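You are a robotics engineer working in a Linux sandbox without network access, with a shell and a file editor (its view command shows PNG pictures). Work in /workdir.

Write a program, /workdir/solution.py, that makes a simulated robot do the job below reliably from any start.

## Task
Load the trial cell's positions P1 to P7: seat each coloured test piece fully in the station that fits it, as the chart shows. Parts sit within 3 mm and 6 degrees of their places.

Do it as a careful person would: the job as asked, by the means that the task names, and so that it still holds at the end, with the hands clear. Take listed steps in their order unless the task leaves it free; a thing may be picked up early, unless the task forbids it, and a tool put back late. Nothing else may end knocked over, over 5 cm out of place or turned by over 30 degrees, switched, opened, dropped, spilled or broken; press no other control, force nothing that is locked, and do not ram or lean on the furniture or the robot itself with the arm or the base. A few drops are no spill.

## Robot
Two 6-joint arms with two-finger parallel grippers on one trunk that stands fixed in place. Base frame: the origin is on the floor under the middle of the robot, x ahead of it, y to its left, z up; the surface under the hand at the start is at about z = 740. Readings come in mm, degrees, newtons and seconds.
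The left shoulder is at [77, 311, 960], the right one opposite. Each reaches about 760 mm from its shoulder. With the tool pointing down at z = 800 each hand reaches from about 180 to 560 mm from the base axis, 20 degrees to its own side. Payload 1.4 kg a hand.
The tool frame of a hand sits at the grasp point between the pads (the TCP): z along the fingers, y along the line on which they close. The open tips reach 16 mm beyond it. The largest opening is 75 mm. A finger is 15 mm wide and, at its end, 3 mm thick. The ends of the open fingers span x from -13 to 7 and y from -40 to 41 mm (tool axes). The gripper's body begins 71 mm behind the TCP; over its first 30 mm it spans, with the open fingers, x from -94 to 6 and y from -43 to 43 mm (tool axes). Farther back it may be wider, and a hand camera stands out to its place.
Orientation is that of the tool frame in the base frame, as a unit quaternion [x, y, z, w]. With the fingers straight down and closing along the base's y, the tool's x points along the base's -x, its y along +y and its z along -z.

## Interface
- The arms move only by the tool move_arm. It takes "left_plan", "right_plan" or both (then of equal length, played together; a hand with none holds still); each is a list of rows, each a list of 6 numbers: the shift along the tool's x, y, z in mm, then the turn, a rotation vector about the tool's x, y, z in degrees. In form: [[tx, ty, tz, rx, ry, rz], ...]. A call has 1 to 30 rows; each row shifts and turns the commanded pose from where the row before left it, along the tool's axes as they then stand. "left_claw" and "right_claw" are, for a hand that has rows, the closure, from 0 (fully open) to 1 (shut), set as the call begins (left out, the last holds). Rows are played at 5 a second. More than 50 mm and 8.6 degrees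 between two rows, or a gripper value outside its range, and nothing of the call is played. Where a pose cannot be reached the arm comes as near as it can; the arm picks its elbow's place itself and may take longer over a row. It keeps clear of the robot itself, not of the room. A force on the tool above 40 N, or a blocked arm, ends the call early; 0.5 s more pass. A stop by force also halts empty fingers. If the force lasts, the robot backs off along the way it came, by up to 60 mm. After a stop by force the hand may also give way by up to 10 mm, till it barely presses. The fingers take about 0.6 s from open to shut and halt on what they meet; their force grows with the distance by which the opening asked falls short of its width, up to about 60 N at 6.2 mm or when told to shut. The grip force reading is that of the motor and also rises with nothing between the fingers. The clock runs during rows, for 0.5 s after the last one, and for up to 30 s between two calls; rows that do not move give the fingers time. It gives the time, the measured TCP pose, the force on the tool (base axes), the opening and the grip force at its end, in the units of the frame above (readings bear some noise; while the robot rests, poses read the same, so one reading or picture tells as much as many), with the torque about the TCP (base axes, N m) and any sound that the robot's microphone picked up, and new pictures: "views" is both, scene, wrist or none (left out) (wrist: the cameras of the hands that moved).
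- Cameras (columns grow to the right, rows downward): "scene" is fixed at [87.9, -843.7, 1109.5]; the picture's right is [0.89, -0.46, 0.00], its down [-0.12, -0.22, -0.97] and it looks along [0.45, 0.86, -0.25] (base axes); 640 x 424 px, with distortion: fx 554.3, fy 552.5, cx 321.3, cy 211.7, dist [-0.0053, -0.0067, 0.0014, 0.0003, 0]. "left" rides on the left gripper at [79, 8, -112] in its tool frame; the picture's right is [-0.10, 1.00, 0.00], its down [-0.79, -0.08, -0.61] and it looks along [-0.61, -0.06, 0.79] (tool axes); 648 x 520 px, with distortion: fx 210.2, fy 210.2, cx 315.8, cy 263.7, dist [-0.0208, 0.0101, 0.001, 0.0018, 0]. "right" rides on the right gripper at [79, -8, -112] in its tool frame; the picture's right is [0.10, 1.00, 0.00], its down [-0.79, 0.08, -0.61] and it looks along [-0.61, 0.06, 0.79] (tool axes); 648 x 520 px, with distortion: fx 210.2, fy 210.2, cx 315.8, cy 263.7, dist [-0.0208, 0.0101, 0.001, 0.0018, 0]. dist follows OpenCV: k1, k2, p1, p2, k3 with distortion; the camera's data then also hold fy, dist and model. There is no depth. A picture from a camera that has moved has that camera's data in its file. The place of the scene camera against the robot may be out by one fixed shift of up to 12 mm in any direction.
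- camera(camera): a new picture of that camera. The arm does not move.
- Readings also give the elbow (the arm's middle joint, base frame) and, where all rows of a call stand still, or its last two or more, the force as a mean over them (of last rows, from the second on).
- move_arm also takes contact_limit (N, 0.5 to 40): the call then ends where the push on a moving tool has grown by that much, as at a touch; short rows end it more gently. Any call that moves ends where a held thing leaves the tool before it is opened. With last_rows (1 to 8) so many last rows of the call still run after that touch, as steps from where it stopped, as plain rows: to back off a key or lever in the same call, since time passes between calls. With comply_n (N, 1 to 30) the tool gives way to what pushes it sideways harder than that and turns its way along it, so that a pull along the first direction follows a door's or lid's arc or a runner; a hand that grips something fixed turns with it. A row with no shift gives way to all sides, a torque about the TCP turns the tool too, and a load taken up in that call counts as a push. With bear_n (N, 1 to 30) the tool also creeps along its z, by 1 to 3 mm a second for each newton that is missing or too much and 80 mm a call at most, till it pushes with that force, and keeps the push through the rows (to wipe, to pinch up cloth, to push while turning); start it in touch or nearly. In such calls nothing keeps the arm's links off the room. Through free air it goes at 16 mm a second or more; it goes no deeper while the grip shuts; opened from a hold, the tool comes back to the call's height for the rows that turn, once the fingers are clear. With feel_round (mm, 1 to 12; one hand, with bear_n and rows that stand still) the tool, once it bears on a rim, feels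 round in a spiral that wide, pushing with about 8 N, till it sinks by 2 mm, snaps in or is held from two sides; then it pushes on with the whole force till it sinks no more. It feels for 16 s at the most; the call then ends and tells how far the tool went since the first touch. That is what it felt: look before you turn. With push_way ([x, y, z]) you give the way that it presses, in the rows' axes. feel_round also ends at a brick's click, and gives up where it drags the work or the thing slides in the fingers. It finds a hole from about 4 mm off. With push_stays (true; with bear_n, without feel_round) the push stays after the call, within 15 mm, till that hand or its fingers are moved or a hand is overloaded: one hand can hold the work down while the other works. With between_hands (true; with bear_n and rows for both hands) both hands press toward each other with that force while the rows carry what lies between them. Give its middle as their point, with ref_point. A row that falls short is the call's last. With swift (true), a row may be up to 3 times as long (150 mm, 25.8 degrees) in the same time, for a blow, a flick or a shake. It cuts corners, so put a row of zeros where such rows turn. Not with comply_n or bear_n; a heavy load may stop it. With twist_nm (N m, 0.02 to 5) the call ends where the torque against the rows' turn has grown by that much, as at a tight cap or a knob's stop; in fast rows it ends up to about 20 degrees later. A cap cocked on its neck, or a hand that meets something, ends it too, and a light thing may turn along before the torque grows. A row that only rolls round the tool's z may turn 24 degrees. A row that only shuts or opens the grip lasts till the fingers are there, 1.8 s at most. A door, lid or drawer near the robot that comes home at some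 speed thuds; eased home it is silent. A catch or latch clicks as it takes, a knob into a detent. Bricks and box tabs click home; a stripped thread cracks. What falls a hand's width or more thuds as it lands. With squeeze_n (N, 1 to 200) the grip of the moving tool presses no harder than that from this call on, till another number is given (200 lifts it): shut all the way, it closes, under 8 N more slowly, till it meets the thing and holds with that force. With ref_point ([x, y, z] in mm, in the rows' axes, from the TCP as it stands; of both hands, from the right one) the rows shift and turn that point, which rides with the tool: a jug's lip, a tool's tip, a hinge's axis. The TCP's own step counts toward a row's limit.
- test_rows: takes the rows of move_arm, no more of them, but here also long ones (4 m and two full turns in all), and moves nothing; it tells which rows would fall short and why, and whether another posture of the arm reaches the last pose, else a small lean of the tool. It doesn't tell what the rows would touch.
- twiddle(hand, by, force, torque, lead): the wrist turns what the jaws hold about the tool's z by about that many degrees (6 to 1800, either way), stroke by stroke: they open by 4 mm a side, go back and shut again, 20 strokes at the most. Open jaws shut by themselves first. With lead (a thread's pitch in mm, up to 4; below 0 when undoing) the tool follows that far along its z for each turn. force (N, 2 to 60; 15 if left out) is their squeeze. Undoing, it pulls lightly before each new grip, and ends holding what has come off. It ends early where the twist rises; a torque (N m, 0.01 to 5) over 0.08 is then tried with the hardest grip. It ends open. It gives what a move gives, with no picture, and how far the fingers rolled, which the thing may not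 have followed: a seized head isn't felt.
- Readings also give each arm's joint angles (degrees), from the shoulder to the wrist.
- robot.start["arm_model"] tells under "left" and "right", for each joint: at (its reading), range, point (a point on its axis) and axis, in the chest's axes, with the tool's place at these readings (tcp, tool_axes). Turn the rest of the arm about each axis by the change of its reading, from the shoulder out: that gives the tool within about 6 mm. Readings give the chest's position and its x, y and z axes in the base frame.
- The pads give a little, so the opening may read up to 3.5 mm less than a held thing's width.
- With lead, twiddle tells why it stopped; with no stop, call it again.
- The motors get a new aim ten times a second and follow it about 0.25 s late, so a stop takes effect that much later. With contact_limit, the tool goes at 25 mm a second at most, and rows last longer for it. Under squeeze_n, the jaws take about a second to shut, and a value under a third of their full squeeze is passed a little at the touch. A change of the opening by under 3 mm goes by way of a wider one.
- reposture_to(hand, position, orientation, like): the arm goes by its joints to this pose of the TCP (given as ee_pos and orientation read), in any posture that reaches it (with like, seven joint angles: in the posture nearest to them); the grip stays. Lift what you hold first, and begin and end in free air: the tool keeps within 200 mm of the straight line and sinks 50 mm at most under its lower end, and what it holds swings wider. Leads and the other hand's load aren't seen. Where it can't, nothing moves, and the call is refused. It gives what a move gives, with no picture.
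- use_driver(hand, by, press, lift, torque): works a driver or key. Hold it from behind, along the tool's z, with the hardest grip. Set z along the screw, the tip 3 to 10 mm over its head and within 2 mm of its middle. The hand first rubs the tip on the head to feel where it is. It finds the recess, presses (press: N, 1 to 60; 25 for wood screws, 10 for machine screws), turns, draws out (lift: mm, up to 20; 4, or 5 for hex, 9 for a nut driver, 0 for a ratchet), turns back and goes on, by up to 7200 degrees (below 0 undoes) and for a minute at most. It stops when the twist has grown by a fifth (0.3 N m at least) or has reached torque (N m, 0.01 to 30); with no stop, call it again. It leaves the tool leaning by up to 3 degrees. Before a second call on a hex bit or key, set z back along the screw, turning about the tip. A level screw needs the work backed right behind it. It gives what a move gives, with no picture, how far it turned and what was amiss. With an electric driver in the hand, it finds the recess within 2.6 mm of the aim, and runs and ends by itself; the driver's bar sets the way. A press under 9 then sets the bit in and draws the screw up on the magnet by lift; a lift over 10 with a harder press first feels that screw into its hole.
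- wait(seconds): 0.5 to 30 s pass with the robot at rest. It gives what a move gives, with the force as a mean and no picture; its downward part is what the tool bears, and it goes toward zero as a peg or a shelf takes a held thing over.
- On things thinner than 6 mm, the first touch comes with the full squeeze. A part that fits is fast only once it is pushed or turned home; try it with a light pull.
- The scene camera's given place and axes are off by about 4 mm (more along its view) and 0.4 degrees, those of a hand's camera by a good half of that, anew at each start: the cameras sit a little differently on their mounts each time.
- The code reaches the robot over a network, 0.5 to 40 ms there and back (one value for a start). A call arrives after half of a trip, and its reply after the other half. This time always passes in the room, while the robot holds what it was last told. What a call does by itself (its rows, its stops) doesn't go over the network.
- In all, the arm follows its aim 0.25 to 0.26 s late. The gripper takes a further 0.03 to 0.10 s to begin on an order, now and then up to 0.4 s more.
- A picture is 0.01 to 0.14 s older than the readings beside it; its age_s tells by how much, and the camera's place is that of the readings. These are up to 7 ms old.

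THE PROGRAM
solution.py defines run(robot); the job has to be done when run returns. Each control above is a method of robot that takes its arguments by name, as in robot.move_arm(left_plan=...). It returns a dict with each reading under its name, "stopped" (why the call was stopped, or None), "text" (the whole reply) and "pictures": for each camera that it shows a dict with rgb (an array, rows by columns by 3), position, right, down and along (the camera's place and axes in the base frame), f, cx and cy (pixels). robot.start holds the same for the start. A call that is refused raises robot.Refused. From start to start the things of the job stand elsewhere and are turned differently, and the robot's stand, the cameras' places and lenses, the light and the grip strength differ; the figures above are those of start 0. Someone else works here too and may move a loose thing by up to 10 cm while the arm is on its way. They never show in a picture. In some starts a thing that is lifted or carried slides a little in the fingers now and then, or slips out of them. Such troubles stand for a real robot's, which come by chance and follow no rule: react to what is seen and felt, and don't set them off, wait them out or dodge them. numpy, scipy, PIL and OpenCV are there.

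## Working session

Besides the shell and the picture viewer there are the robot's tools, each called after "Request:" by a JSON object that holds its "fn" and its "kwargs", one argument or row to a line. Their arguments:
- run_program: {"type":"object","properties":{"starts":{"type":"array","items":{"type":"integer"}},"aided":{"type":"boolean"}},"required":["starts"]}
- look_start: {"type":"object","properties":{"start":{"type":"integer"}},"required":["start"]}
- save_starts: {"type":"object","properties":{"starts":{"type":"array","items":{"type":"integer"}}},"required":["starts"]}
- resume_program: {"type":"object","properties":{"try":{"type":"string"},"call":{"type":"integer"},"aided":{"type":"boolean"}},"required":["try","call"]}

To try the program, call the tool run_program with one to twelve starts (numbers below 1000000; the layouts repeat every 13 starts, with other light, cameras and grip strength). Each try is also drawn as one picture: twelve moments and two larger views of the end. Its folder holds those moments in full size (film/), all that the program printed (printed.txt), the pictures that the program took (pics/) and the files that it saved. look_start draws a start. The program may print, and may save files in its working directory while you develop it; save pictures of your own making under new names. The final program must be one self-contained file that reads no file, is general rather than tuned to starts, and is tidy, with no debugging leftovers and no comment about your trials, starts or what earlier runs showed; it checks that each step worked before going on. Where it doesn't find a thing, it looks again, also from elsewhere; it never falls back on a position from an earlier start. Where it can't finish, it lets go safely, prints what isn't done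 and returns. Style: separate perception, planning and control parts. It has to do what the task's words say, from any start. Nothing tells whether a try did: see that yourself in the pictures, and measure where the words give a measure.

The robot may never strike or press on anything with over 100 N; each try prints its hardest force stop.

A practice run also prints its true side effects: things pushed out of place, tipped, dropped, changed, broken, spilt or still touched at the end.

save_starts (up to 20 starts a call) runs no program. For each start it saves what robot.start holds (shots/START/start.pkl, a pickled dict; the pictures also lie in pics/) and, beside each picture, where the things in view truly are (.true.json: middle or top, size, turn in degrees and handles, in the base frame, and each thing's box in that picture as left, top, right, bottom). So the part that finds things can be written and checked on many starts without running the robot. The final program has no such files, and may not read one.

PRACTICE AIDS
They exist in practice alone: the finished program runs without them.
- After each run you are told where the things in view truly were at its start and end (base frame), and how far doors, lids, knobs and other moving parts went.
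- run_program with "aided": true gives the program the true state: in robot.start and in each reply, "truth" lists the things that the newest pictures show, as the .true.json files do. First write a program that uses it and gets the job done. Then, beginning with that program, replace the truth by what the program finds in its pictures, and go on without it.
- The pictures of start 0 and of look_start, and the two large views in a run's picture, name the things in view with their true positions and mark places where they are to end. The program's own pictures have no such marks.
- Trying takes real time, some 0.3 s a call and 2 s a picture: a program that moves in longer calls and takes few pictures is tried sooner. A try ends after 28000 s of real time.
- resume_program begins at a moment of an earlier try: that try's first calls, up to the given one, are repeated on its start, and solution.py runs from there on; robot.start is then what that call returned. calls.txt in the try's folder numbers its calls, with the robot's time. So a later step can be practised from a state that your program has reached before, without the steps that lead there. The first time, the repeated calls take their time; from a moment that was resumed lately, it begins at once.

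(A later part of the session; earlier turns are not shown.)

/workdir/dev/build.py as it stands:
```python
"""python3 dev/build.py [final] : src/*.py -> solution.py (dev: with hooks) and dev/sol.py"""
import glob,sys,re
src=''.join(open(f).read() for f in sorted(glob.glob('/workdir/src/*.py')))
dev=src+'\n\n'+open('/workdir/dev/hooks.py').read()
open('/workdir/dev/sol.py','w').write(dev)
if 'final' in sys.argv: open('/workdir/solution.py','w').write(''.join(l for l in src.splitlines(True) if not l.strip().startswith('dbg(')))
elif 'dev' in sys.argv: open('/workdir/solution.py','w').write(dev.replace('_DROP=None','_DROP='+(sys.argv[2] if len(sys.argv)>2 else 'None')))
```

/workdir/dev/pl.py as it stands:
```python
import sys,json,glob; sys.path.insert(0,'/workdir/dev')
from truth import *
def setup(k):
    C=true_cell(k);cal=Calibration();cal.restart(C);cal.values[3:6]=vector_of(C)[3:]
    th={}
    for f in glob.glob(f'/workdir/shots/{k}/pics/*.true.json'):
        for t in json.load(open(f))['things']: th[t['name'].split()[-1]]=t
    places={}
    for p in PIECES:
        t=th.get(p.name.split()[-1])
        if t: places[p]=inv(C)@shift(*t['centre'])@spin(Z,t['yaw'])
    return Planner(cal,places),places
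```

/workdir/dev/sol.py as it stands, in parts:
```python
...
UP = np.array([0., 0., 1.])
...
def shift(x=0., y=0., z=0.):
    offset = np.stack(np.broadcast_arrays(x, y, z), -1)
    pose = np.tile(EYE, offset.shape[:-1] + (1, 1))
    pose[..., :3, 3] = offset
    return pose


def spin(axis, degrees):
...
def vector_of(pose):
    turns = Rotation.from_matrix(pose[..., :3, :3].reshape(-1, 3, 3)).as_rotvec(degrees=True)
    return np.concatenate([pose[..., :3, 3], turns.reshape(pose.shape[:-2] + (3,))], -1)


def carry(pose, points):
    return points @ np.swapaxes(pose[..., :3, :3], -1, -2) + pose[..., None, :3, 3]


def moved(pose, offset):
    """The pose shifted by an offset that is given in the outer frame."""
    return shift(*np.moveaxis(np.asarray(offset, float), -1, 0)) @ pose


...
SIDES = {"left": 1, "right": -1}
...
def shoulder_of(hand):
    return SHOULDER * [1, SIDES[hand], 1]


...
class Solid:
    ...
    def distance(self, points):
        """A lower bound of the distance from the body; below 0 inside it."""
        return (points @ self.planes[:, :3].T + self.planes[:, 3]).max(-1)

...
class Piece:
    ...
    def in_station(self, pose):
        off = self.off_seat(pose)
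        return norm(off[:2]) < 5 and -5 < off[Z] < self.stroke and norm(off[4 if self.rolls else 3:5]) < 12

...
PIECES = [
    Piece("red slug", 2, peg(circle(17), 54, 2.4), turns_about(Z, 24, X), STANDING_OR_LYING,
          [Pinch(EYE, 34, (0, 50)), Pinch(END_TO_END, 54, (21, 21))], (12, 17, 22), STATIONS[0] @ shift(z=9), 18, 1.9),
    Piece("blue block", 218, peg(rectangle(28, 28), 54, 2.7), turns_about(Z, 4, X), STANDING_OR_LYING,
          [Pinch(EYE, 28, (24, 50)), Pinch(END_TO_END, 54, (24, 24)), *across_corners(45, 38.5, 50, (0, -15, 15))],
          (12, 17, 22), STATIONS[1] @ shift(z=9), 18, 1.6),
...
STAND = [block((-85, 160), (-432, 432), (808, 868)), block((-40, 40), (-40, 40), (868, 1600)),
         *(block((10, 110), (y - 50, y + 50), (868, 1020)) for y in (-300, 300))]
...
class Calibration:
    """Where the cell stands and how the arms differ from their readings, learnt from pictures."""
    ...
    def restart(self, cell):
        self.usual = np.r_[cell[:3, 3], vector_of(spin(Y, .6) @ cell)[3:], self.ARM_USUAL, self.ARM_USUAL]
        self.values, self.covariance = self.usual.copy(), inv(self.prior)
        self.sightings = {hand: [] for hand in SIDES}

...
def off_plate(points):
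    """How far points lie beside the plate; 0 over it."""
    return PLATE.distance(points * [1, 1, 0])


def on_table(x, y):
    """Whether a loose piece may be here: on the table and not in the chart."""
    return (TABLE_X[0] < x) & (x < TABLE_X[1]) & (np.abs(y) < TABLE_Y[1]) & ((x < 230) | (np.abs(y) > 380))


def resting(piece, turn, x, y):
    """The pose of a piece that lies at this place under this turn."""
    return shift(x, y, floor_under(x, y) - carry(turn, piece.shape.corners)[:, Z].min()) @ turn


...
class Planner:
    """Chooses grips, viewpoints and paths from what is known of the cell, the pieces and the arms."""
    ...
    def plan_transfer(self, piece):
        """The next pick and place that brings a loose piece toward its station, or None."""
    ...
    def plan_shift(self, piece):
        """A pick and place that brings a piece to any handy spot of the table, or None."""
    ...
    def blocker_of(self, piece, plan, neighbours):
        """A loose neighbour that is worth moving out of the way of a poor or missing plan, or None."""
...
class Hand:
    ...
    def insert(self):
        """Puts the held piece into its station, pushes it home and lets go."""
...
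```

```bash
cd /workdir; grep -v "STATION white link q0.00" runs/033_start95/log.txt | cut -c1-170 | tail -n +19 | head -150
```

```text
 640.7 v9 r q0.92 n1055 [ 0.1 -0.3 -0.8 -0.   0.1 -0.2] 
 640.7 NOTE glimpses white link [[-1.0, -289.0]]
 650.1 v10 r q0.88 n882 [ 0.2 -0.2  1.  -0.1  0.  -0.1] 
 658.0 v11 r q0.86 n1568 [-0.5  0.4 -0.  -0.   0.1 -0. ] 
 667.4 v12 r q0.77 n454 [-0.7 -0.6  1.4 -0.2 -0.2 -0.1] 
 667.4 NOTE located white link 0.11 [  77.9 -395.4   80.8] [-0.1 -0.3 -0.9] 3 
 683.7 v13 r q0.87 n1314 [ 1.6 -0.6 -0.2  0.1  0.1  0.1] 
 693.2 v14 r q0.88 n1044 [-0.2 -0.5  0.2  0.   0.   0.1] 
 693.2 NOTE glimpses white link [[6.0, -285.0], [-97.0, -361.0]]
 701.4 v15 r q0.82 n452 [-0.5  0.1 -0.4 -0.   0.1 -0. ] 
 708.8 v16 r q0.82 n1193 [-0.5  0.2  0.1  0.   0.1  0.1] 
 717.7 v17 r q0.00 n0 [0. 0. 0. 0. 0. 0.] UNREG
 717.7 NOTE located white link 0.05 [  18.5 -420.5  104.5] [-0.   0.3 -1. ] 3 
 726.3 v18 r q0.88 n912 [-0.9 -0.6  0.4  0.   0.1 -0.1] 
 738.4 v19 r q0.88 n1639 [ 0.   0.9  1.1 -0.   0.1  0.2] 
 738.4 PLAN white link right lean 42 w24+9 c53.9 [-145.8 -112.1   18.1] -> [ -10. -360.   -1.]
 752.6 v20 r q0.89 n1387 [ 0.  -0.7 -0.4 -0.2  0.   0.2] 
 752.6   track white link 0.78 [-164.4  -88.7   -0.6    0.1   -0.1  126.3] 
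 758.0 v21 r q0.84 n928 [ 1.2 -0.2  0.1 -0.2  0.  -0.1] 
 758.0   track white link 0.70 [-164.8  -87.9   -0.6    0.1   -0.1  126.5] 
 758.0   pick white link h21 [ 0.5 -3.4  2.1  0.1  0.1 -0.1]
 762.7 v22 r q0.79 n802 [ 1.   0.   0.8  0.  -0.   0. ] 
 762.7   track white link 0.76 [-164.6  -87.8   -0.5    0.1   -0.2  126.3] 
 762.7   pick white link h0 [ 1.4 -1.2  1.9  0.1 -0.1  0. ]
 763.9 GRIP white link 23.1 want 24 at [13.  -8.2 36.7]
 767.4 v23 r q0.90 n1423 [ 0.7 -0.4 -0.5 -0.1  0.   0.1] 
 767.4   held q0.74 chg [ 1.3 -0.8  4.7  0.5  1.2 -0.8] SLID [-129.4 -148.6   45. ] 
 779.4 v24 r q0.86 n427 [ 1.2 -1.7  0.1 -0.2 -0.2 -0.1] 
 779.4   held q0.86 chg [-0.1  1.2  2.2  0.3  0.2  0.4]  [ -12.6 -362.    51.2] 
 784.9 v25 r q0.89 n165 [ 0.1 -0.7  0.6 -0.2  0.1  0. ] 
 784.9   held q0.88 chg [-0.3  0.5  1.2  0.1 -0.1  0.2]  [  -8.6 -367.3   10. ] 
 784.9   line_up [-0.7 -1.5 11.  -0.3  0.6  0.3] F [-0.3, 1.2, -1.3]
 787.4   lowered [-0.7 -2.2  0.7 -0.4  0.5  0.2] F [1.4, 2.0, 2.7]
 790.1   pressed [ 0.7 -1.2  1.  -0.3 -0.   0.1] F [-0.1, 0.6, 0.0]
 795.7 v26 r q0.87 n471 [ 1.  -1.6 -0.6 -0.  -0.1 -0.1] 
 795.7   spot white link 1.00 [ -10.1 -360.9   -1.3    0.    -0.1   29.5]
 795.7 PLAN white link right lean 5 w24+24 c4.1 [ -11.8 -361.9   11.5] -> None
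 806.2 v27 r q0.84 n800 [-0.7  0.3  0.7 -0.   0.2 -0. ] 
 806.2   spot white link 0.93 [ -10.  -360.3   -1.8    0.1   -0.1   29.5]
 808.4 v28 r q0.87 n597 [-0.8 -0.4  1.   0.   0.2  0.2] 
 808.4   track white link 0.86 [ -10.  -361.    -1.5    0.1   -0.3   29.2] 
 808.4   pick white link h22 [ 0.6 -1.7  4.4 -0.6 -0.7 -0. ]
 812.8 v29 r q0.88 n526 [-0.5 -0.4  0.4 -0.   0.1  0.1] 
 812.8   track white link 0.87 [ -10.1 -361.1   -1.4    0.2   -0.6   29.7] 
 812.8   pick white link h0 [ 0.6 -1.   1.1 -0.2  0.1 -0.5]
 813.9 GRIP white link 23.7 want 24 at [-0.7  1.3 14.1]
 816.5 STOP t: 816.5
left_ee_pos: [260.1, 461.1, 1006.3]
left_orientation: [-0.008, 1.0, 0.003, -0.004]
left_wrist_force: [-0.5, 0.5, 0.5]
left_moment: [0.05, -0.03, 0.0]
left_gripper_width: 75.0
left_grasp_force: 0.0
left_joint angles: [-33.3, 4.9, 0.0, 93.6, 81.7, 90.5, -32.3]
left_elbow: [96.4, 324.3, 1222.9]
right_ee_pos: [57.5, -720.1, 825.3]
right_orientation: [0.094, 0.995, -0.019, 0.022]
right_wrist_f
 816.5 MISHAP the right arm was stopped: stopped in row 9 (right hand): the held thing left the tool; the commanded pose is now the measured one
 827.8 v30 r q0.80 n110 [-1.9 -0.7 -0.8 -0.  -0.6 -0. ] 
 827.8   spot white link 0.94 [ -23.1 -330.6   -0.6    0.1   -0.    -4.1]
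 827.8 PLAN white link right lean 5 w24+24 c3.7 [ -25.1 -330.5   12.2] -> None
 835.4 v31 r q0.87 n857 [-1.1  0.7 -0.1  0.1 -0.1  0. ] 
 835.4   spot white link 0.94 [ -27.3 -329.3   -1.6    0.    -0.1   -4.8]
 837.7 v32 r q0.79 n621 [-1.5  0.2  0.2  0.   0.  -0.1] 
 837.7   track white link 0.77 [ -27.8 -329.2   -1.3   -0.    -0.3   -4.6] 
 837.7   pick white link h22 [ 2.3 -2.8  3.2 -0.4 -0.1 -0.3]
 841.0 v33 r q0.81 n444 [-1.1  0.1  0.9 -0.1 -0.   0. ] 
 841.0   track white link 0.81 [ -27.9 -329.4   -1.2   -0.1   -0.5   -4.6] 
 841.0   pick white link h0 [ 0.7 -1.4  1.9 -0.2  0.2 -0.3]
 842.1 GRIP white link 23.7 want 24 at [ 0.   1.4 14.8]
 844.4 v34 r q0.83 n823 [-0.7  1.3 -0.1 -0.1  0.  -0.1] 
 844.4   held q0.77 chg [-0.3  0.2  0.5  0.  -0.8  0.3]  [ -27.9 -330.    50.8] 
 862.3 v35 r q0.86 n769 [-1.2 -1.   0.1 -0.2  0.1 -0.2] 
 862.3   held q0.83 chg [-0.1  0.1 -0.   0.1 -0.2  0. ]  [   1.3 -166.5   88.5] 
 867.7 v36 r q0.90 n711 [ 0.1 -0.3  1.  -0.1 -0.   0. ] 
 867.7   held q0.85 chg [-0.1  0.1  0.   0.1 -0.2 -0.1]  [   5.7 -165.9   67.1] 
 867.7   line_up [ 1.4  0.1 10.9 -0.   0.2  0.2] F [-0.2, -0.4, -1.0]
 869.7 v37 r q0.89 n703 [-0.3 -0.6  0.7 -0.2  0.1 -0.1] 
 869.7   held q0.82 chg [-0.1  0.1  0.   0.1 -0.2 -0.1]  [   4.9 -167.    67. ] 
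 869.7   line_up [-0.  -0.1 10.8 -0.1  0.6  0.2] F [0.1, 0.5, -1.4]
 872.5   lowered [-0.9  0.2 -1.7  0.2  0.6 -0. ] F [-0.7, 2.6, 1.2]
 875.2   pressed [-1.  -0.  10.7  0.1 -0.2 -0.4] F [-0.2, 1.4, -0.6]
 877.9   pressed [0.4 0.6 3.1 0.1 0.2 0. ] F [-0.9, 1.4, 0.4]
 880.7   pressed [0.7 0.4 0.3 0.1 0.2 0.1] F [0.6, 0.1, 2.9]
 880.7 v38 r q0.89 n606 [-0.4 -1.1  0.5 -0.1  0.1 -0.1] 
 880.7   held q0.82 chg [-0.1  0.   0.1  0.  -0.4  0. ]  [  -0.1 -164.8   39.3] 
 880.7   inside [-0.1  0.4  0.7  0.1  0.3  0. ] F [0.6, 0.1, 2.9]
 886.6 v39 r q0.87 n794 [-1.  -0.8  0.1 -0.2  0.1 -0.2] 
 886.6   STATION white link q0.95 g0.9 [-0.3  0.1 -0.   0.4  0.3  0.1] 
```

```bash
cd /workdir && rm -rf src_033 && cp -r src src_033 && python3 dev/lint.py; diff -u src_030/40_planning.py src/40_planning.py | head -150
```

```text
2592 lines
--- src_030/40_planning.py	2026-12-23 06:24:28.973889784 +0000
+++ src/40_planning.py	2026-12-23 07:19:53.433861663 +0000
@@ -7,6 +7,7 @@
 EASY_ELBOW = 48.        # a straighter elbow leaves the arm stiff and clumsy along its length
 MOUTH_GAP = 11.         # gap over a station's mouth at which a piece is lined up
 LEAST_CLEARANCE, TRAVEL_CLEARANCE = 2.5, 25.
+OFF_ROBOT = 11.         # the robot keeps a hand about this far from its own stand
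 GRAZE = -1.             # the least clearance in a tight place; the solids are drawn a little too large
 LEAST_BITE, TIGHT_ROOM = 6., 9.
 REGRIP_COST, ROLL_COST = 4., 12.
@@ -148,6 +149,12 @@
     upward: np.ndarray  # the direction in which the piece is lifted
     goal: np.ndarray | None
     cost: float
+    rise: float = HOVER
+
+    @property
+    def hover(self):
+        """The pose from which the hand comes for the piece."""
+        return moved(self.tool, self.rise * way_out(self.tool, self.upward))
 
 
 def transfer_between(source, target, goal, further=0.):
@@ -178,7 +185,7 @@
     def obstacles(self, hand, without):
         """Solids to keep off, each with an extra margin."""
         to_cell = inv(self.calibration.cell)
-        robot = [(solid.placed(to_cell), 6) for solid in (*STAND, *PARKED_ARMS[other_hand(hand)])]
+        robot = [(solid.placed(to_cell), OFF_ROBOT) for solid in (*STAND, *PARKED_ARMS[other_hand(hand)])]
         loose = [(solid, 3) for solid in solids_of(self.places, without)]
         return [(solid, 0) for solid in FIXED_OBSTACLES] + robot + loose
 
@@ -277,16 +284,19 @@
         rooms = self.piece_room(piece, np.arange(0, 100, 8.)[:, None] * UP)
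         return piece.in_station(self.places[piece]) or rooms.min() > min(rooms[0], 0) - 1.5
 
-    def ways_out(self, hand, piece, tool, opening):
-        """The best direction in which to bring a piece out of a tight place with this grip, and its cost."""
+    def way_free(self, hand, piece, tool, opening):
+        """How best to bring a piece out of a tight place with this grip: (direction, distance, cost)."""
         ways = carry(tool @ spin(Y, np.arange(-90, 91, 15)), -UP[None])[:, 0] - tool[:3, 3]
         ways = ways[ways[:, Z] > .1]
-        steps = np.array([[5, 0], [12, 0], [22, 0], [36, 0], [HOVER, 0], [HOVER, 30], [HOVER, 60]])
-        offsets = steps[:, :1, None] * ways + steps[:, 1:, None] * UP
-        tools, free = moved(tool, offsets), self.piece_room(piece, offsets)
-        costs = clearance_cost(self.clearance(hand, tools, opening, piece), GRAZE) + self.posture_cost(hand, tools)
-        costs = (costs + np.where(free < -1.5, np.inf, (5 - free) / 2)).max(0) + 2 * (1 - ways[:, Z])
-        return ways[costs.argmin()], costs.min()
+        for rise in (HOVER, 1.6 * HOVER):
+            steps = np.array([*((part * rise, 0) for part in (.08, .22, .4, .65, 1)), (rise, 30), (rise, 60)])
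+            offsets = steps[:, :1, None] * ways + steps[:, 1:, None] * UP
+            tools, free = moved(tool, offsets), self.piece_room(piece, offsets)
+            costs = clearance_cost(self.clearance(hand, tools, opening, piece), GRAZE) + self.posture_cost(hand, tools)
+            costs = (costs + np.where(free < -1.5, np.inf, (5 - free) / 2)).max(0) + 2 * (1 - ways[:, Z])
+            if np.isfinite(costs).any():
+                break
+        return ways[costs.argmin()], rise, costs.min()
 
     def tight_grips(self, hand, piece):
         """All tool poses in which barely open jaws get round a piece: (cost, pinch, tool)."""
@@ -306,9 +316,10 @@
         """Ways to get a piece out of a tight place with any grip at all, as yet without a goal."""
         choices = [(*choice, hand) for hand in self.hands for choice in self.tight_grips(hand, piece)]
         for cost, pinch, tool, hand in sorted(choices, key=lambda choice: choice[0])[:400]:
-            upward, further = self.ways_out(hand, piece, tool, pinch.opening)
+            upward, rise, further = self.way_free(hand, piece, tool, pinch.opening)
             if np.isfinite(further):
-                plan = Transfer(hand, pinch, tool, upward, None, cost + further + self.sight_cost(hand, tool, piece))
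+                cost += further + self.sight_cost(hand, tool, piece)
+                plan = Transfer(hand, pinch, tool, upward, None, cost, rise)
                 room = TIGHT_ROOM + max(self.grasp_room(plan, piece) - TIGHT_ROOM / 2, 0)
                 yield replace(plan, pinch=replace(pinch, room=min(room, FULL_OPENING - pinch.width)))
 
@@ -337,7 +348,7 @@
 
     def grasp_room(self, plan, piece):
         """The hand's least clearance on its way down to a grasp; below 0 if that is out of reach."""
-        line = moved(plan.tool, np.linspace(0, HOVER, 5)[:, None] * way_out(plan.tool, plan.upward))
+        line = np.linspace(plan.tool, plan.hover, 5)
         reached = joint_room(self.calibration.readings_for(plan.hand, line)).min() > 4
         return self.clearance(plan.hand, line, plan.pinch.opening, piece).min() if reached else -np.inf
 
@@ -370,19 +381,39 @@
         point = carry(self.calibration.cell, np.array([target], float))[0]
         return sorted(self.hands, key=lambda hand: norm(point - shoulder_of(hand)))
 
+    def search_targets(self, hint):
+        """Points that cover the table, also under the rim of the robot's stand; those near a hint first."""
+        under_rim = carry(inv(self.calibration.cell), at_height(STAND_RIM, PLATE_ABOVE_FLOOR))
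+        targets = [*grid((30, -180), (0, 250, -250, 480, -480), [0]), *under_rim[on_table(*under_rim.T[:2])]]
+        return targets if hint is None else sorted(targets, key=lambda target: norm(target - hint))
+
+    def in_sight(self, hand, tools, target):
+        """Whether the hand's camera sees a piece at the target from these poses, past the fingers and the stand."""
+        eye, seen = eye_of(hand), np.ones(len(tools), bool)
+        eyes, stand = carry(tools, eye[None])[:, 0], STAND[0].placed(inv(self.calibration.cell))
+        for point in target + at_height(circle(32, 6), 10):
+            local = carry(inv(tools), point[None])[:, 0]
+            hidden = [solid.hides(eye, local) for solid in hand_solids(FULL_OPENING)] + [stand.hides(point, eyes)]
+            seen &= (unit(local - eye) @ CAMERA_AXIS > CAMERA_FIELD) & ~np.any(hidden, 0)
+        return seen
+
     def viewpoint(self, hand, target, distance, turn=0., lean=20.):
-        """A free tool pose that points at the target from about this distance, or None."""
+        """A free tool pose that points at the target from about this distance, or else beside it; or None."""
         x, y = (carry(self.calibration.cell, np.array([target], float))[0] - shoulder_of(hand))[:2]
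         heading = np.degrees(np.arctan2(y, x)) - vector_of(self.calibration.cell)[5]
-        turns, leans, extras = (axis.ravel() for axis in np.meshgrid(
-            np.arange(-75, 76, 15), np.arange(-30, 71, 10), np.array([0, 40, 80, 140, 220])))
-        tools = shift(*target) @ spin(Z, heading + turns) @ spin(Y, -leans) @ TOOL_DOWN @ shift(z=-distance - extras)
-        costs = self.posture_cost(hand, tools) + ((turns - turn) / 25) ** 2 + ((leans - lean) / 25) ** 2 + extras / 50
-        for batch in np.array_split(np.argsort(costs)[:120], 8):
-            room = self.clearance(hand, tools[batch], FULL_OPENING, enough=60)
-            good = batch[np.isfinite(costs[batch]) & (room > min(50, distance / 3))]
-            if len(good):
-                return tools[good[0]]
+        turns, leans, extras = grid(np.arange(-75, 76, 15), np.arange(-30, 71, 10), (0, 40, 80, 140, 220)).T
+        pointing = shift(*target) @ spin(Z, heading + turns) @ spin(Y, -leans) @ TOOL_DOWN @ shift(z=-distance - extras)
+        for asides in (np.zeros((1, 2)), np.vstack([circle(80, 8), circle(160, 12)])):
+            tools = moved(pointing, at_height(asides, 0)[:, None]).reshape(-1, 4, 4)
+            costs = np.tile(((turns - turn) / 25) ** 2 + ((leans - lean) / 25) ** 2, len(asides))
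+            costs += norm(carry(tools, eye_of(hand)[None])[:, 0] - target, axis=1) / 50
+            costs += np.where(self.in_sight(hand, tools, target), self.posture_cost(hand, tools), np.inf)
+            for batch in np.array_split(np.argsort(costs)[:120 * len(asides)], 8 * len(asides)):
+                batch = batch[np.isfinite(costs[batch])]
+                if len(batch):
+                    good = batch[self.clearance(hand, tools[batch], FULL_OPENING, enough=60) > min(50, distance / 3)]
+                    if len(good):
+                        return tools[good[0]]
         return None
 
     # ---- paths
```

```bash
cd /workdir && cat dev/truth.py | head -40; sed -n 1,22p src/10_geometry.py; sed -n 175,252p src/20_models.py
```

```text
import sys; sys.path.insert(0,'/workdir/dev')
from rec import *; import sol; from sol import *
ORI={0:(562,0),1:(612,-50),2:(512,-100),3:(612,50),4:(327,-468),5:(512,0),6:(562,0),7:(512,-100),8:(562,-50),9:(512,-50),10:(512,0),11:(512,100),12:(512,50)}
def true_cell(start):
    k=start%13;return shift(*ORI[k],752)@spin(Z,-45 if k==4 else 0)
def start_of(run): return int(run.split('start')[1])
BY={p.name:p for p in PIECES}
def entry(truth,name):
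    for t in truth or []:
        if t['name'].split()[-1]==name.split()[-1]: return t
"""Load the trial cell: seat the seven test pieces in their stations P1 to P7.

Lengths are in mm and angles in degrees; poses are 4 x 4 matrices. The work is planned in the cell
frame: its origin is on the plate between P3 and P5, x points to the rail, y to P1, z up.
The file has six parts: geometry, models, perception, planning, control and the job itself.
"""
from contextlib import suppress
from dataclasses import dataclass, field, replace
from functools import cached_property, partial
from itertools import chain, islice, product

import cv2
import numpy as np
from numpy.linalg import inv, norm
from scipy.ndimage import maximum_filter1d
from scipy.spatial import ConvexHull
from scipy.spatial.transform import Rotation

# ======================================================================================== geometry

X, Y, Z = range(3)
EYE = np.eye(4)
    def opening(self):
        return self.width + self.room

    @property
    def release(self):
        return self.width + min(self.room, 13)


@dataclass(eq=False)
class Piece:
    """A test piece. Its frame is at its middle, with z up as it sits in its station."""
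    name: str
    hue: float | None       # None for white
    shape: Shape
    symmetries: np.ndarray  # turns that leave the piece looking the same
    rests: np.ndarray       # turns under which it lies still on a table; the first is upright
    pinches: list
    grip_heights: tuple     # heights of the grasp point over its middle
    seat: np.ndarray        # its pose when it is fully seated
    stroke: float           # the way from the mouth of the station down to the seat
    weight: float           # N
    yaws: np.ndarray = field(init=False)

    def __post_init__(self):
        upright = (self.symmetries[:, Z, Z] > .99).sum()
        self.yaws = np.arange(0, 360 / upright, 15.)

    @property
    def axis(self):
        """The direction in which it comes out of its station."""
        return self.seat[:3, Z]

    @property
    def rolls(self):
        """Whether it lies in its station on journals, free to turn about its length."""
        return bool((np.abs(self.symmetries[:, Z, Z]) < .9).any())

    def off_seat(self, pose):
        """Shift and turn of the piece from its seat, in the station's axes."""
        return vector_of(inv(self.seat) @ self.like(pose, self.seat))

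    def in_station(self, pose):
        off = self.off_seat(pose)
        return norm(off[:2]) < 5 and -5 < off[Z] < self.stroke and norm(off[4 if self.rolls else 3:5]) < 12

    def like(self, pose, reference):
        """Of the poses in which the piece looks the same, the one turned least from the reference."""
        poses = pose @ self.symmetries
        return poses[np.einsum("nij,ij->n", poses[:, :3, :3], reference[:3, :3]).argmax()]


def turns_about(axis, count, flip_axis):
    turns = spin(axis, np.arange(count) * 360 / count)
    return np.vstack([turns, turns @ spin(flip_axis, 180)])


def peg(outline, height, rounding, holes=()):
    shape = Shape(rounding, spacing=2.).prism(outline, -height / 2, height / 2)
    for hole in holes:
        shape.marking(hole, height / 2).marking(hole, height / 2, spin(X, 180))
    return shape


def shaft_shape():
    shape = Shape(rounding=1., spacing=2.).prism(circle(16.2, 8, 22.5), -17, 17, spin(Y, 90))
    for end in (-90, 90):
        shape.prism(circle(7, 16), 17, 36, spin(Y, end), (None, CREASE))
    return shape


def across_corners(diagonal, width, height, skews):
    """Pinches on two opposite corners, for a piece whose faces cannot be reached."""
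    return [Pinch(spin(Z, diagonal + skew - 90), width * np.cos(np.radians(skew)), (0, height), 5 + abs(skew) / 2,
                  12., True) for skew in skews]


LENGTHWISE, END_TO_END = spin(Z, -90), spin(X, 90)
```

```bash
cd /workdir && python3 dev/build.py none && mkdir -p mc && cp dev/sol.py mc/sol.py && cat > mc/mc.py <<'EOF'
"""planner Monte Carlo on unseen layouts"""
import sys,time,pickle; sys.path.insert(0,'/workdir/mc')
import sol; sys.path.insert(0,'/workdir/dev')
from pl import *
np.set_printoptions(precision=0,suppress=True,linewidth=200)
L=[setup(k) for k in range(13)]
pool={p:[pl_[p][:2,3] for _,pl_ in L] for p in PIECES}
allp=np.vstack([v for v in pool.values()])
def layout(seed):
    r=np.random.default_rng(seed)
    if r.random()<.2:
        s=r.choice([-1,1]);C=shift(327+r.uniform(-40,40),s*(468+r.uniform(-40,40)),752)@spin(Z,s*45)
    else: C=shift(r.choice([512,562,612]),r.choice([-100,-50,0,50,100]),752)
    cal=Calibration();cal.restart(C);cal.values[3:6]=vector_of(C)[3:];places={}
    for p in PIECES:
        while True:
            xy=pool[p][r.integers(13)]+r.normal(0,35,2);P=resting(p,spin(Z,r.uniform(0,360)),*xy);b=(C@P)[:3,3]
            if off_plate(P[:3,3])>45 and on_table(*xy) and xy[0]>-300 and all(norm(xy-Q[:2,3])>75 for Q in places.values()) and min(norm((b-shoulder_of(h))[:2]) for h in SIDES)<720 and STAND[0].distance(np.r_[b[:2],830])>40: break
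        places[p]=P
    return Planner(cal,places),places
def near(places,p):
    g={q:norm(places[q][:3,3]-places[p][:3,3]) for q in places if q is not p and not q.in_station(places[q])}
    return [q for q in sorted(g,key=g.get) if g[q]<200]
if __name__=='__main__':
  for seed in range(int(sys.argv[1]),int(sys.argv[2])):
    pl,places=layout(seed);C=pl.calibration.cell;out='';t=time.time();first=dict(places)
    for rnd in range(2):
      for p in PIECES:
        for step in range(6):
            if p.in_station(places[p]): break
            plan=pl.plan_transfer(p);b=pl.blocker_of(p,plan,near(places,p));q=p
            if b: plan=pl.plan_shift(b);q=b
            if plan is None: out+=f' NONE:{p.name.split()[1]}{(C@places[p])[:2,3]}';break
            if plan.cost>25 or b: out+=f' {"B" if b else ""}{q.name.split()[1]}:{plan.hand[0]}c{plan.cost:.0f}w{plan.pinch.width:.0f}'
            if plan.goal is None: places[q]=q.seat
            else: g=plan.goal;places[q]=moved(g,-(carry(g,q.shape.corners)[:,2].min()+12)*UP)
    left=[p.name for p in PIECES if not p.in_station(places[p])]
    print(seed,C[:2,3],vector_of(C)[5].round(),'FAIL '+str(left) if left else 'ok',out,f'{time.time()-t:.0f}s',flush=True)
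EOF
OPENBLAS_NUM_THREADS=1 nohup nice python3 mc/mc.py 0 150 > mc/out0.txt 2>&1 &
sleep 60; cat /workdir/mc/out0.txt; cd /workdir; python3 dev/build.py dev
```

```text
0 [562. -50.] 0.0 ok  3s
1 [612. 100.] 0.0 ok  2s
2 [512. -50.] 0.0 ok  6s
3 [ 351. -475.] -45.0 ok  4s
4 [612.   0.] 0.0 ok  9s
5 [512. 100.] 0.0 ok  3s
6 [562. -50.] 0.0 ok  3s
7 [612. 100.] 0.0 ok  4s
8 [512. 100.] 0.0 ok  4s
```

Request:
{"fn": "run_program", "kwargs": {
  "starts": [119,120,121,122,123,124,125,126,127,128,129,130]
}}

```text
start 119: the program ran to its end; ended at 732 s after 394 calls; force stops 0; side effects: none; picture: runs/034_start119/film.png
truly, at the start (base frame, mm): round slug middle [425.0, 162.0, 767.0], turned 18.0 degrees; square block middle [376.0, -229.0, 767.0], turned 96.0 degrees; hollow bush middle [337.0, -498.0, 762.0], turned 68.0 degrees; hexagon plug middle [491.0, 307.0, 768.0], turned -176.0 degrees; short shaft middle [574.0, 280.0, 755.0], turned 149.0 degrees; flat key middle [591.0, 170.0, 764.0], turned 132.0 degrees; two-hole link middle [582.0, -540.0, 751.0], turned -107.0 degrees
truly, at the end (base frame, mm): round slug middle [512.0, 65.0, 787.0], turned 18.0 degrees; square block middle [608.0, 10.0, 837.0], turned 120.0 degrees; hollow bush middle [512.0, -45.0, 798.0], turned 145.0 degrees; hexagon plug middle [594.0, -100.0, 851.0], turned 148.0 degrees; short shaft middle [512.0, -156.0, 787.0], turned 110.0 degrees; flat key middle [608.0, -201.0, 823.0], turned 90.0 degrees; two-hole link middle [511.0, -265.0, 791.0], turned -130.0 degrees
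All seven pieces are seated.

start 120: the program ran to its end; ended at 1254 s after 773 calls; force stops 0; side effects: none; picture: runs/034_start120/film.png
truly, at the start (base frame, mm): round slug middle [471.0, 85.0, 767.0], turned 90.0 degrees; square block middle [583.0, -366.0, 767.0], turned 158.0 degrees; hollow bush middle [473.0, -193.0, 762.0], turned 55.0 degrees; hexagon plug middle [517.0, 137.0, 768.0], turned 90.0 degrees; short shaft middle [514.0, 262.0, 755.0], turned -141.0 degrees; flat key middle [413.0, 391.0, 764.0], turned -155.0 degrees; two-hole link middle [495.0, -22.0, 751.0], turned -155.0 degrees
truly, at the end (base frame, mm): round slug middle [612.0, 215.0, 787.0], turned 108.0 degrees; square block middle [708.0, 160.0, 837.0], turned -61.0 degrees; hollow bush middle [613.0, 105.0, 798.0], turned 92.0 degrees; hexagon plug middle [694.0, 49.0, 851.0], turned 90.0 degrees; short shaft middle [612.0, -6.0, 787.0], turned 110.0 degrees; flat key middle [708.0, -51.0, 823.0], turned 90.0 degrees; two-hole link middle [612.0, -115.0, 791.0], turned -130.0 degrees
the purple key does not go into its station
All seven pieces are seated.

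start 121: the program ran to its end; ended at 562 s after 300 calls; force stops 0; side effects: none; picture: runs/034_start121/film.png
truly, at the start (base frame, mm): round slug middle [341.0, -171.0, 767.0], turned 58.0 degrees; square block middle [101.0, -693.0, 767.0], turned -85.0 degrees; hollow bush middle [230.0, -740.0, 762.0], turned -95.0 degrees; hexagon plug middle [655.0, -257.0, 768.0], turned 131.0 degrees; short shaft middle [606.0, -72.0, 755.0], turned -110.0 degrees; flat key middle [558.0, -146.0, 764.0], turned -81.0 degrees; two-hole link middle [104.0, -496.0, 751.0], turned 83.0 degrees
truly, at the end (base frame, mm): round slug middle [443.0, -352.0, 787.0], turned 14.0 degrees; square block middle [472.0, -458.0, 837.0], turned -15.0 degrees; hollow bush middle [366.0, -429.0, 798.0], turned 98.0 degrees; hexagon plug middle [385.0, -526.0, 851.0], turned 103.0 degrees; short shaft middle [288.0, -506.0, 787.0], turned 66.0 degrees; flat key middle [323.0, -607.0, 823.0], turned -135.0 degrees; two-hole link middle [210.0, -585.0, 791.0], turned 5.0 degrees; position chart middle [541.0, -716.0, 873.0], turned -142.0 degrees
All seven pieces are seated.

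start 122: the program ran to its end; ended at 602 s after 334 calls; force stops 0; side effects: none; picture: runs/034_start122/film.png
truly, at the start (base frame, mm): round slug middle [652.0, 311.0, 767.0], turned -98.0 degrees; square block middle [520.0, -314.0, 767.0], turned -32.0 degrees; hollow bush middle [426.0, -277.0, 762.0], turned -148.0 degrees; hexagon plug middle [481.0, 404.0, 768.0], turned 7.0 degrees; short shaft middle [458.0, 327.0, 755.0], turned 96.0 degrees; flat key middle [547.0, 436.0, 764.0], turned 105.0 degrees; two-hole link middle [507.0, -455.0, 751.0], turned -72.0 degrees
truly, at the end (base frame, mm): round slug middle [513.0, 165.0, 787.0], turned -118.0 degrees; square block middle [608.0, 110.0, 837.0], turned -60.0 degrees; hollow bush middle [512.0, 55.0, 798.0], turned -118.0 degrees; hexagon plug middle [594.0, 0.0, 851.0], turned -32.0 degrees; short shaft middle [512.0, -56.0, 787.0], turned 110.0 degrees; flat key middle [608.0, -101.0, 823.0], turned 89.0 degrees; two-hole link middle [512.0, -165.0, 791.0], turned 50.0 degrees
All seven pieces are seated.

start 123: the program ran to its end; ended at 1083 s after 628 calls; force stops 0; side effects: none; picture: runs/034_start123/film.png
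truly, at the start (base frame, mm): round slug middle [555.0, 353.0, 767.0], turned 170.0 degrees; square block middle [740.0, -330.0, 767.0], turned -135.0 degrees; hollow bush middle [357.0, -285.0, 762.0], turned -137.0 degrees; hexagon plug middle [529.0, 247.0, 768.0], turned -148.0 degrees; short shaft middle [378.0, 115.0, 755.0], turned -68.0 degrees; flat key middle [608.0, 397.0, 764.0], turned -77.0 degrees; two-hole link middle [581.0, -278.0, 751.0], turned 18.0 degrees
truly, at the end (base frame, mm): round slug middle [562.0, 165.0, 787.0], turned 144.0 degrees; square block middle [658.0, 110.0, 837.0], turned -149.0 degrees; hollow bush middle [562.0, 55.0, 798.0], turned -122.0 degrees; hexagon plug middle [644.0, 0.0, 851.0], turned -148.0 degrees; short shaft middle [563.0, -56.0, 787.0], turned -70.0 degrees; flat key middle [658.0, -101.0, 823.0], turned 90.0 degrees; two-hole link middle [562.0, -166.0, 791.0], turned 50.0 degrees
the left arm was stopped: stopped in row 9 (left hand): the held thing left the tool; the commanded pose is now the measured one
the right arm was stopped: stopped in row 10 (right hand): the held thing left the tool; the commanded pose is now the measured one
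All seven pieces are seated.

start 124: the program ran to its end; ended at 682 s after 379 calls; force stops 0; side effects: none; picture: runs/034_start124/film.png
truly, at the start (base frame, mm): round slug middle [486.0, 353.0, 767.0], turned -164.0 degrees; square block middle [511.0, -392.0, 767.0], turned -53.0 degrees; hollow bush middle [666.0, -398.0, 762.0], turned 66.0 degrees; hexagon plug middle [532.0, 205.0, 768.0], turned -66.0 degrees; short shaft middle [397.0, 275.0, 755.0], turned 128.0 degrees; flat key middle [651.0, 186.0, 764.0], turned -93.0 degrees; two-hole link middle [400.0, -211.0, 751.0], turned -152.0 degrees
truly, at the end (base frame, mm): round slug middle [512.0, 65.0, 787.0], turned 167.0 degrees; square block middle [608.0, 10.0, 837.0], turned 30.0 degrees; hollow bush middle [512.0, -45.0, 798.0], turned 95.0 degrees; hexagon plug middle [594.0, -100.0, 851.0], turned -90.0 degrees; short shaft middle [512.0, -156.0, 787.0], turned 110.0 degrees; flat key middle [608.0, -201.0, 823.0], turned 90.0 degrees; two-hole link middle [512.0, -265.0, 791.0], turned -130.0 degrees
All seven pieces are seated.

start 125: the program ran to its end; ended at 1072 s after 655 calls; force stops 0; side effects: none; picture: runs/034_start125/film.png
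truly, at the start (base frame, mm): round slug middle [547.0, 204.0, 767.0], turned -27.0 degrees; square block middle [704.0, -349.0, 767.0], turned -56.0 degrees; hollow bush middle [508.0, -494.0, 762.0], turned 100.0 degrees; hexagon plug middle [411.0, 187.0, 768.0], turned 19.0 degrees; short shaft middle [476.0, 348.0, 755.0], turned 157.0 degrees; flat key middle [579.0, 320.0, 764.0], turned -23.0 degrees; two-hole link middle [399.0, -282.0, 751.0], turned -138.0 degrees
truly, at the end (base frame, mm): round slug middle [561.0, 115.0, 787.0], turned -33.0 degrees; square block middle [658.0, 60.0, 837.0], turned -60.0 degrees; hollow bush middle [562.0, 5.0, 798.0], turned 162.0 degrees; hexagon plug middle [644.0, -50.0, 851.0], turned 32.0 degrees; short shaft middle [562.0, -106.0, 787.0], turned 110.0 degrees; flat key middle [658.0, -151.0, 823.0], turned -90.0 degrees; two-hole link middle [562.0, -215.0, 791.0], turned -130.0 degrees
All seven pieces are seated.

start 126: the program ran to its end; ended at 674 s after 388 calls; force stops 0; side effects: none; picture: runs/034_start126/film.png
truly, at the start (base frame, mm): round slug middle [459.0, 203.0, 767.0], turned -150.0 degrees; square block middle [547.0, -393.0, 767.0], turned 150.0 degrees; hollow bush middle [457.0, -376.0, 762.0], turned 74.0 degrees; hexagon plug middle [610.0, 205.0, 768.0], turned -119.0 degrees; short shaft middle [409.0, -13.0, 755.0], turned 93.0 degrees; flat key middle [450.0, 270.0, 764.0], turned 157.0 degrees; two-hole link middle [624.0, -506.0, 751.0], turned -179.0 degrees
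truly, at the end (base frame, mm): round slug middle [511.0, 115.0, 787.0], turned -119.0 degrees; square block middle [608.0, 60.0, 837.0], turned -150.0 degrees; hollow bush middle [512.0, 5.0, 798.0], turned 118.0 degrees; hexagon plug middle [594.0, -50.0, 851.0], turned -89.0 degrees; short shaft middle [512.0, -105.0, 787.0], turned -70.0 degrees; flat key middle [608.0, -151.0, 823.0], turned 90.0 degrees; two-hole link middle [512.0, -215.0, 791.0], turned -130.0 degrees
the right arm was stopped: stopped in row 9 (right hand): the held thing left the tool; the commanded pose is now the measured one
All seven pieces are seated.

start 127: the program ran to its end; ended at 648 s after 370 calls; force stops 0; side effects: none; picture: runs/034_start127/film.png
truly, at the start (base frame, mm): round slug middle [541.0, 295.0, 767.0], turned -56.0 degrees; square block middle [613.0, -246.0, 767.0], turned -100.0 degrees; hollow bush middle [517.0, -279.0, 762.0], turned 48.0 degrees; hexagon plug middle [538.0, 359.0, 768.0], turned -118.0 degrees; short shaft middle [588.0, 446.0, 755.0], turned -121.0 degrees; flat key middle [405.0, 362.0, 764.0], turned -93.0 degrees; two-hole link middle [458.0, -385.0, 751.0], turned 71.0 degrees
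truly, at the end (base frame, mm): round slug middle [512.0, 165.0, 787.0], turned -21.0 degrees; square block middle [608.0, 110.0, 837.0], turned -150.0 degrees; hollow bush middle [512.0, 55.0, 798.0], turned 76.0 degrees; hexagon plug middle [594.0, 0.0, 851.0], turned -148.0 degrees; short shaft middle [512.0, -56.0, 787.0], turned 110.0 degrees; flat key middle [608.0, -101.0, 823.0], turned -90.0 degrees; two-hole link middle [512.0, -165.0, 791.0], turned 50.0 degrees
the left arm was stopped: stopped in row 9 (left hand): the held thing left the tool; the commanded pose is now the measured one
the white link is no longer where it was
All seven pieces are seated.

start 128: the program ran to its end; ended at 653 s after 393 calls; force stops 0; side effects: none; picture: runs/034_start128/film.png
truly, at the start (base frame, mm): round slug middle [483.0, 390.0, 767.0], turned 81.0 degrees; square block middle [541.0, -323.0, 767.0], turned 163.0 degrees; hollow bush middle [329.0, -305.0, 762.0], turned -84.0 degrees; hexagon plug middle [326.0, 297.0, 768.0], turned -62.0 degrees; short shaft middle [403.0, 300.0, 755.0], turned -12.0 degrees; flat key middle [348.0, 150.0, 764.0], turned -8.0 degrees; two-hole link middle [356.0, 73.0, 751.0], turned 97.0 degrees
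truly, at the end (base frame, mm): round slug middle [512.0, 265.0, 787.0], turned 65.0 degrees; square block middle [608.0, 210.0, 837.0], turned -60.0 degrees; hollow bush middle [512.0, 155.0, 798.0], turned -39.0 degrees; hexagon plug middle [594.0, 100.0, 851.0], turned -90.0 degrees; short shaft middle [511.0, 45.0, 787.0], turned -70.0 degrees; flat key middle [608.0, -1.0, 823.0], turned 90.0 degrees; two-hole link middle [512.0, -66.0, 791.0], turned 50.0 degrees
All seven pieces are seated.

start 129: the program ran to its end; ended at 555 s after 304 calls; force stops 0; side effects: none; picture: runs/034_start129/film.png
truly, at the start (base frame, mm): round slug middle [505.0, 293.0, 767.0], turned 116.0 degrees; square block middle [566.0, -324.0, 767.0], turned 49.0 degrees; hollow bush middle [532.0, -417.0, 762.0], turned 34.0 degrees; hexagon plug middle [349.0, 140.0, 768.0], turned 175.0 degrees; short shaft middle [306.0, 379.0, 755.0], turned 69.0 degrees; flat key middle [412.0, 308.0, 764.0], turned 45.0 degrees; two-hole link middle [449.0, -213.0, 751.0], turned 86.0 degrees
truly, at the end (base frame, mm): round slug middle [511.0, 215.0, 787.0], turned 118.0 degrees; square block middle [608.0, 160.0, 837.0], turned 30.0 degrees; hollow bush middle [512.0, 105.0, 798.0], turned 91.0 degrees; hexagon plug middle [594.0, 50.0, 851.0], turned 148.0 degrees; short shaft middle [511.0, -5.0, 787.0], turned -70.0 degrees; flat key middle [608.0, -51.0, 823.0], turned 90.0 degrees; two-hole link middle [512.0, -115.0, 791.0], turned 50.0 degrees
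All seven pieces are seated.

start 130: the program ran to its end; ended at 1136 s after 642 calls; force stops 0; side effects: none; picture: runs/034_start130/film.png
truly, at the start (base frame, mm): round slug middle [585.0, 316.0, 767.0], turned -40.0 degrees; square block middle [574.0, -347.0, 767.0], turned -90.0 degrees; hollow bush middle [561.0, -435.0, 762.0], turned 65.0 degrees; hexagon plug middle [382.0, 240.0, 768.0], turned -179.0 degrees; short shaft middle [471.0, 339.0, 755.0], turned 146.0 degrees; flat key middle [709.0, 290.0, 764.0], turned -170.0 degrees; two-hole link middle [435.0, -307.0, 751.0], turned -2.0 degrees
truly, at the end (base frame, mm): round slug middle [561.0, 165.0, 787.0], turned -55.0 degrees; square block middle [658.0, 110.0, 837.0], turned -60.0 degrees; hollow bush middle [562.0, 55.0, 798.0], turned 109.0 degrees; hexagon plug middle [644.0, 0.0, 851.0], turned 148.0 degrees; short shaft middle [562.0, -56.0, 787.0], turned -70.0 degrees; flat key middle [658.0, -101.0, 823.0], turned 90.0 degrees; two-hole link middle [562.0, -165.0, 791.0], turned 50.0 degrees
the left arm was stopped: stopped in row 7 (left hand): the held thing left the tool; the commanded pose is now the measured one
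All seven pieces are seated.
```

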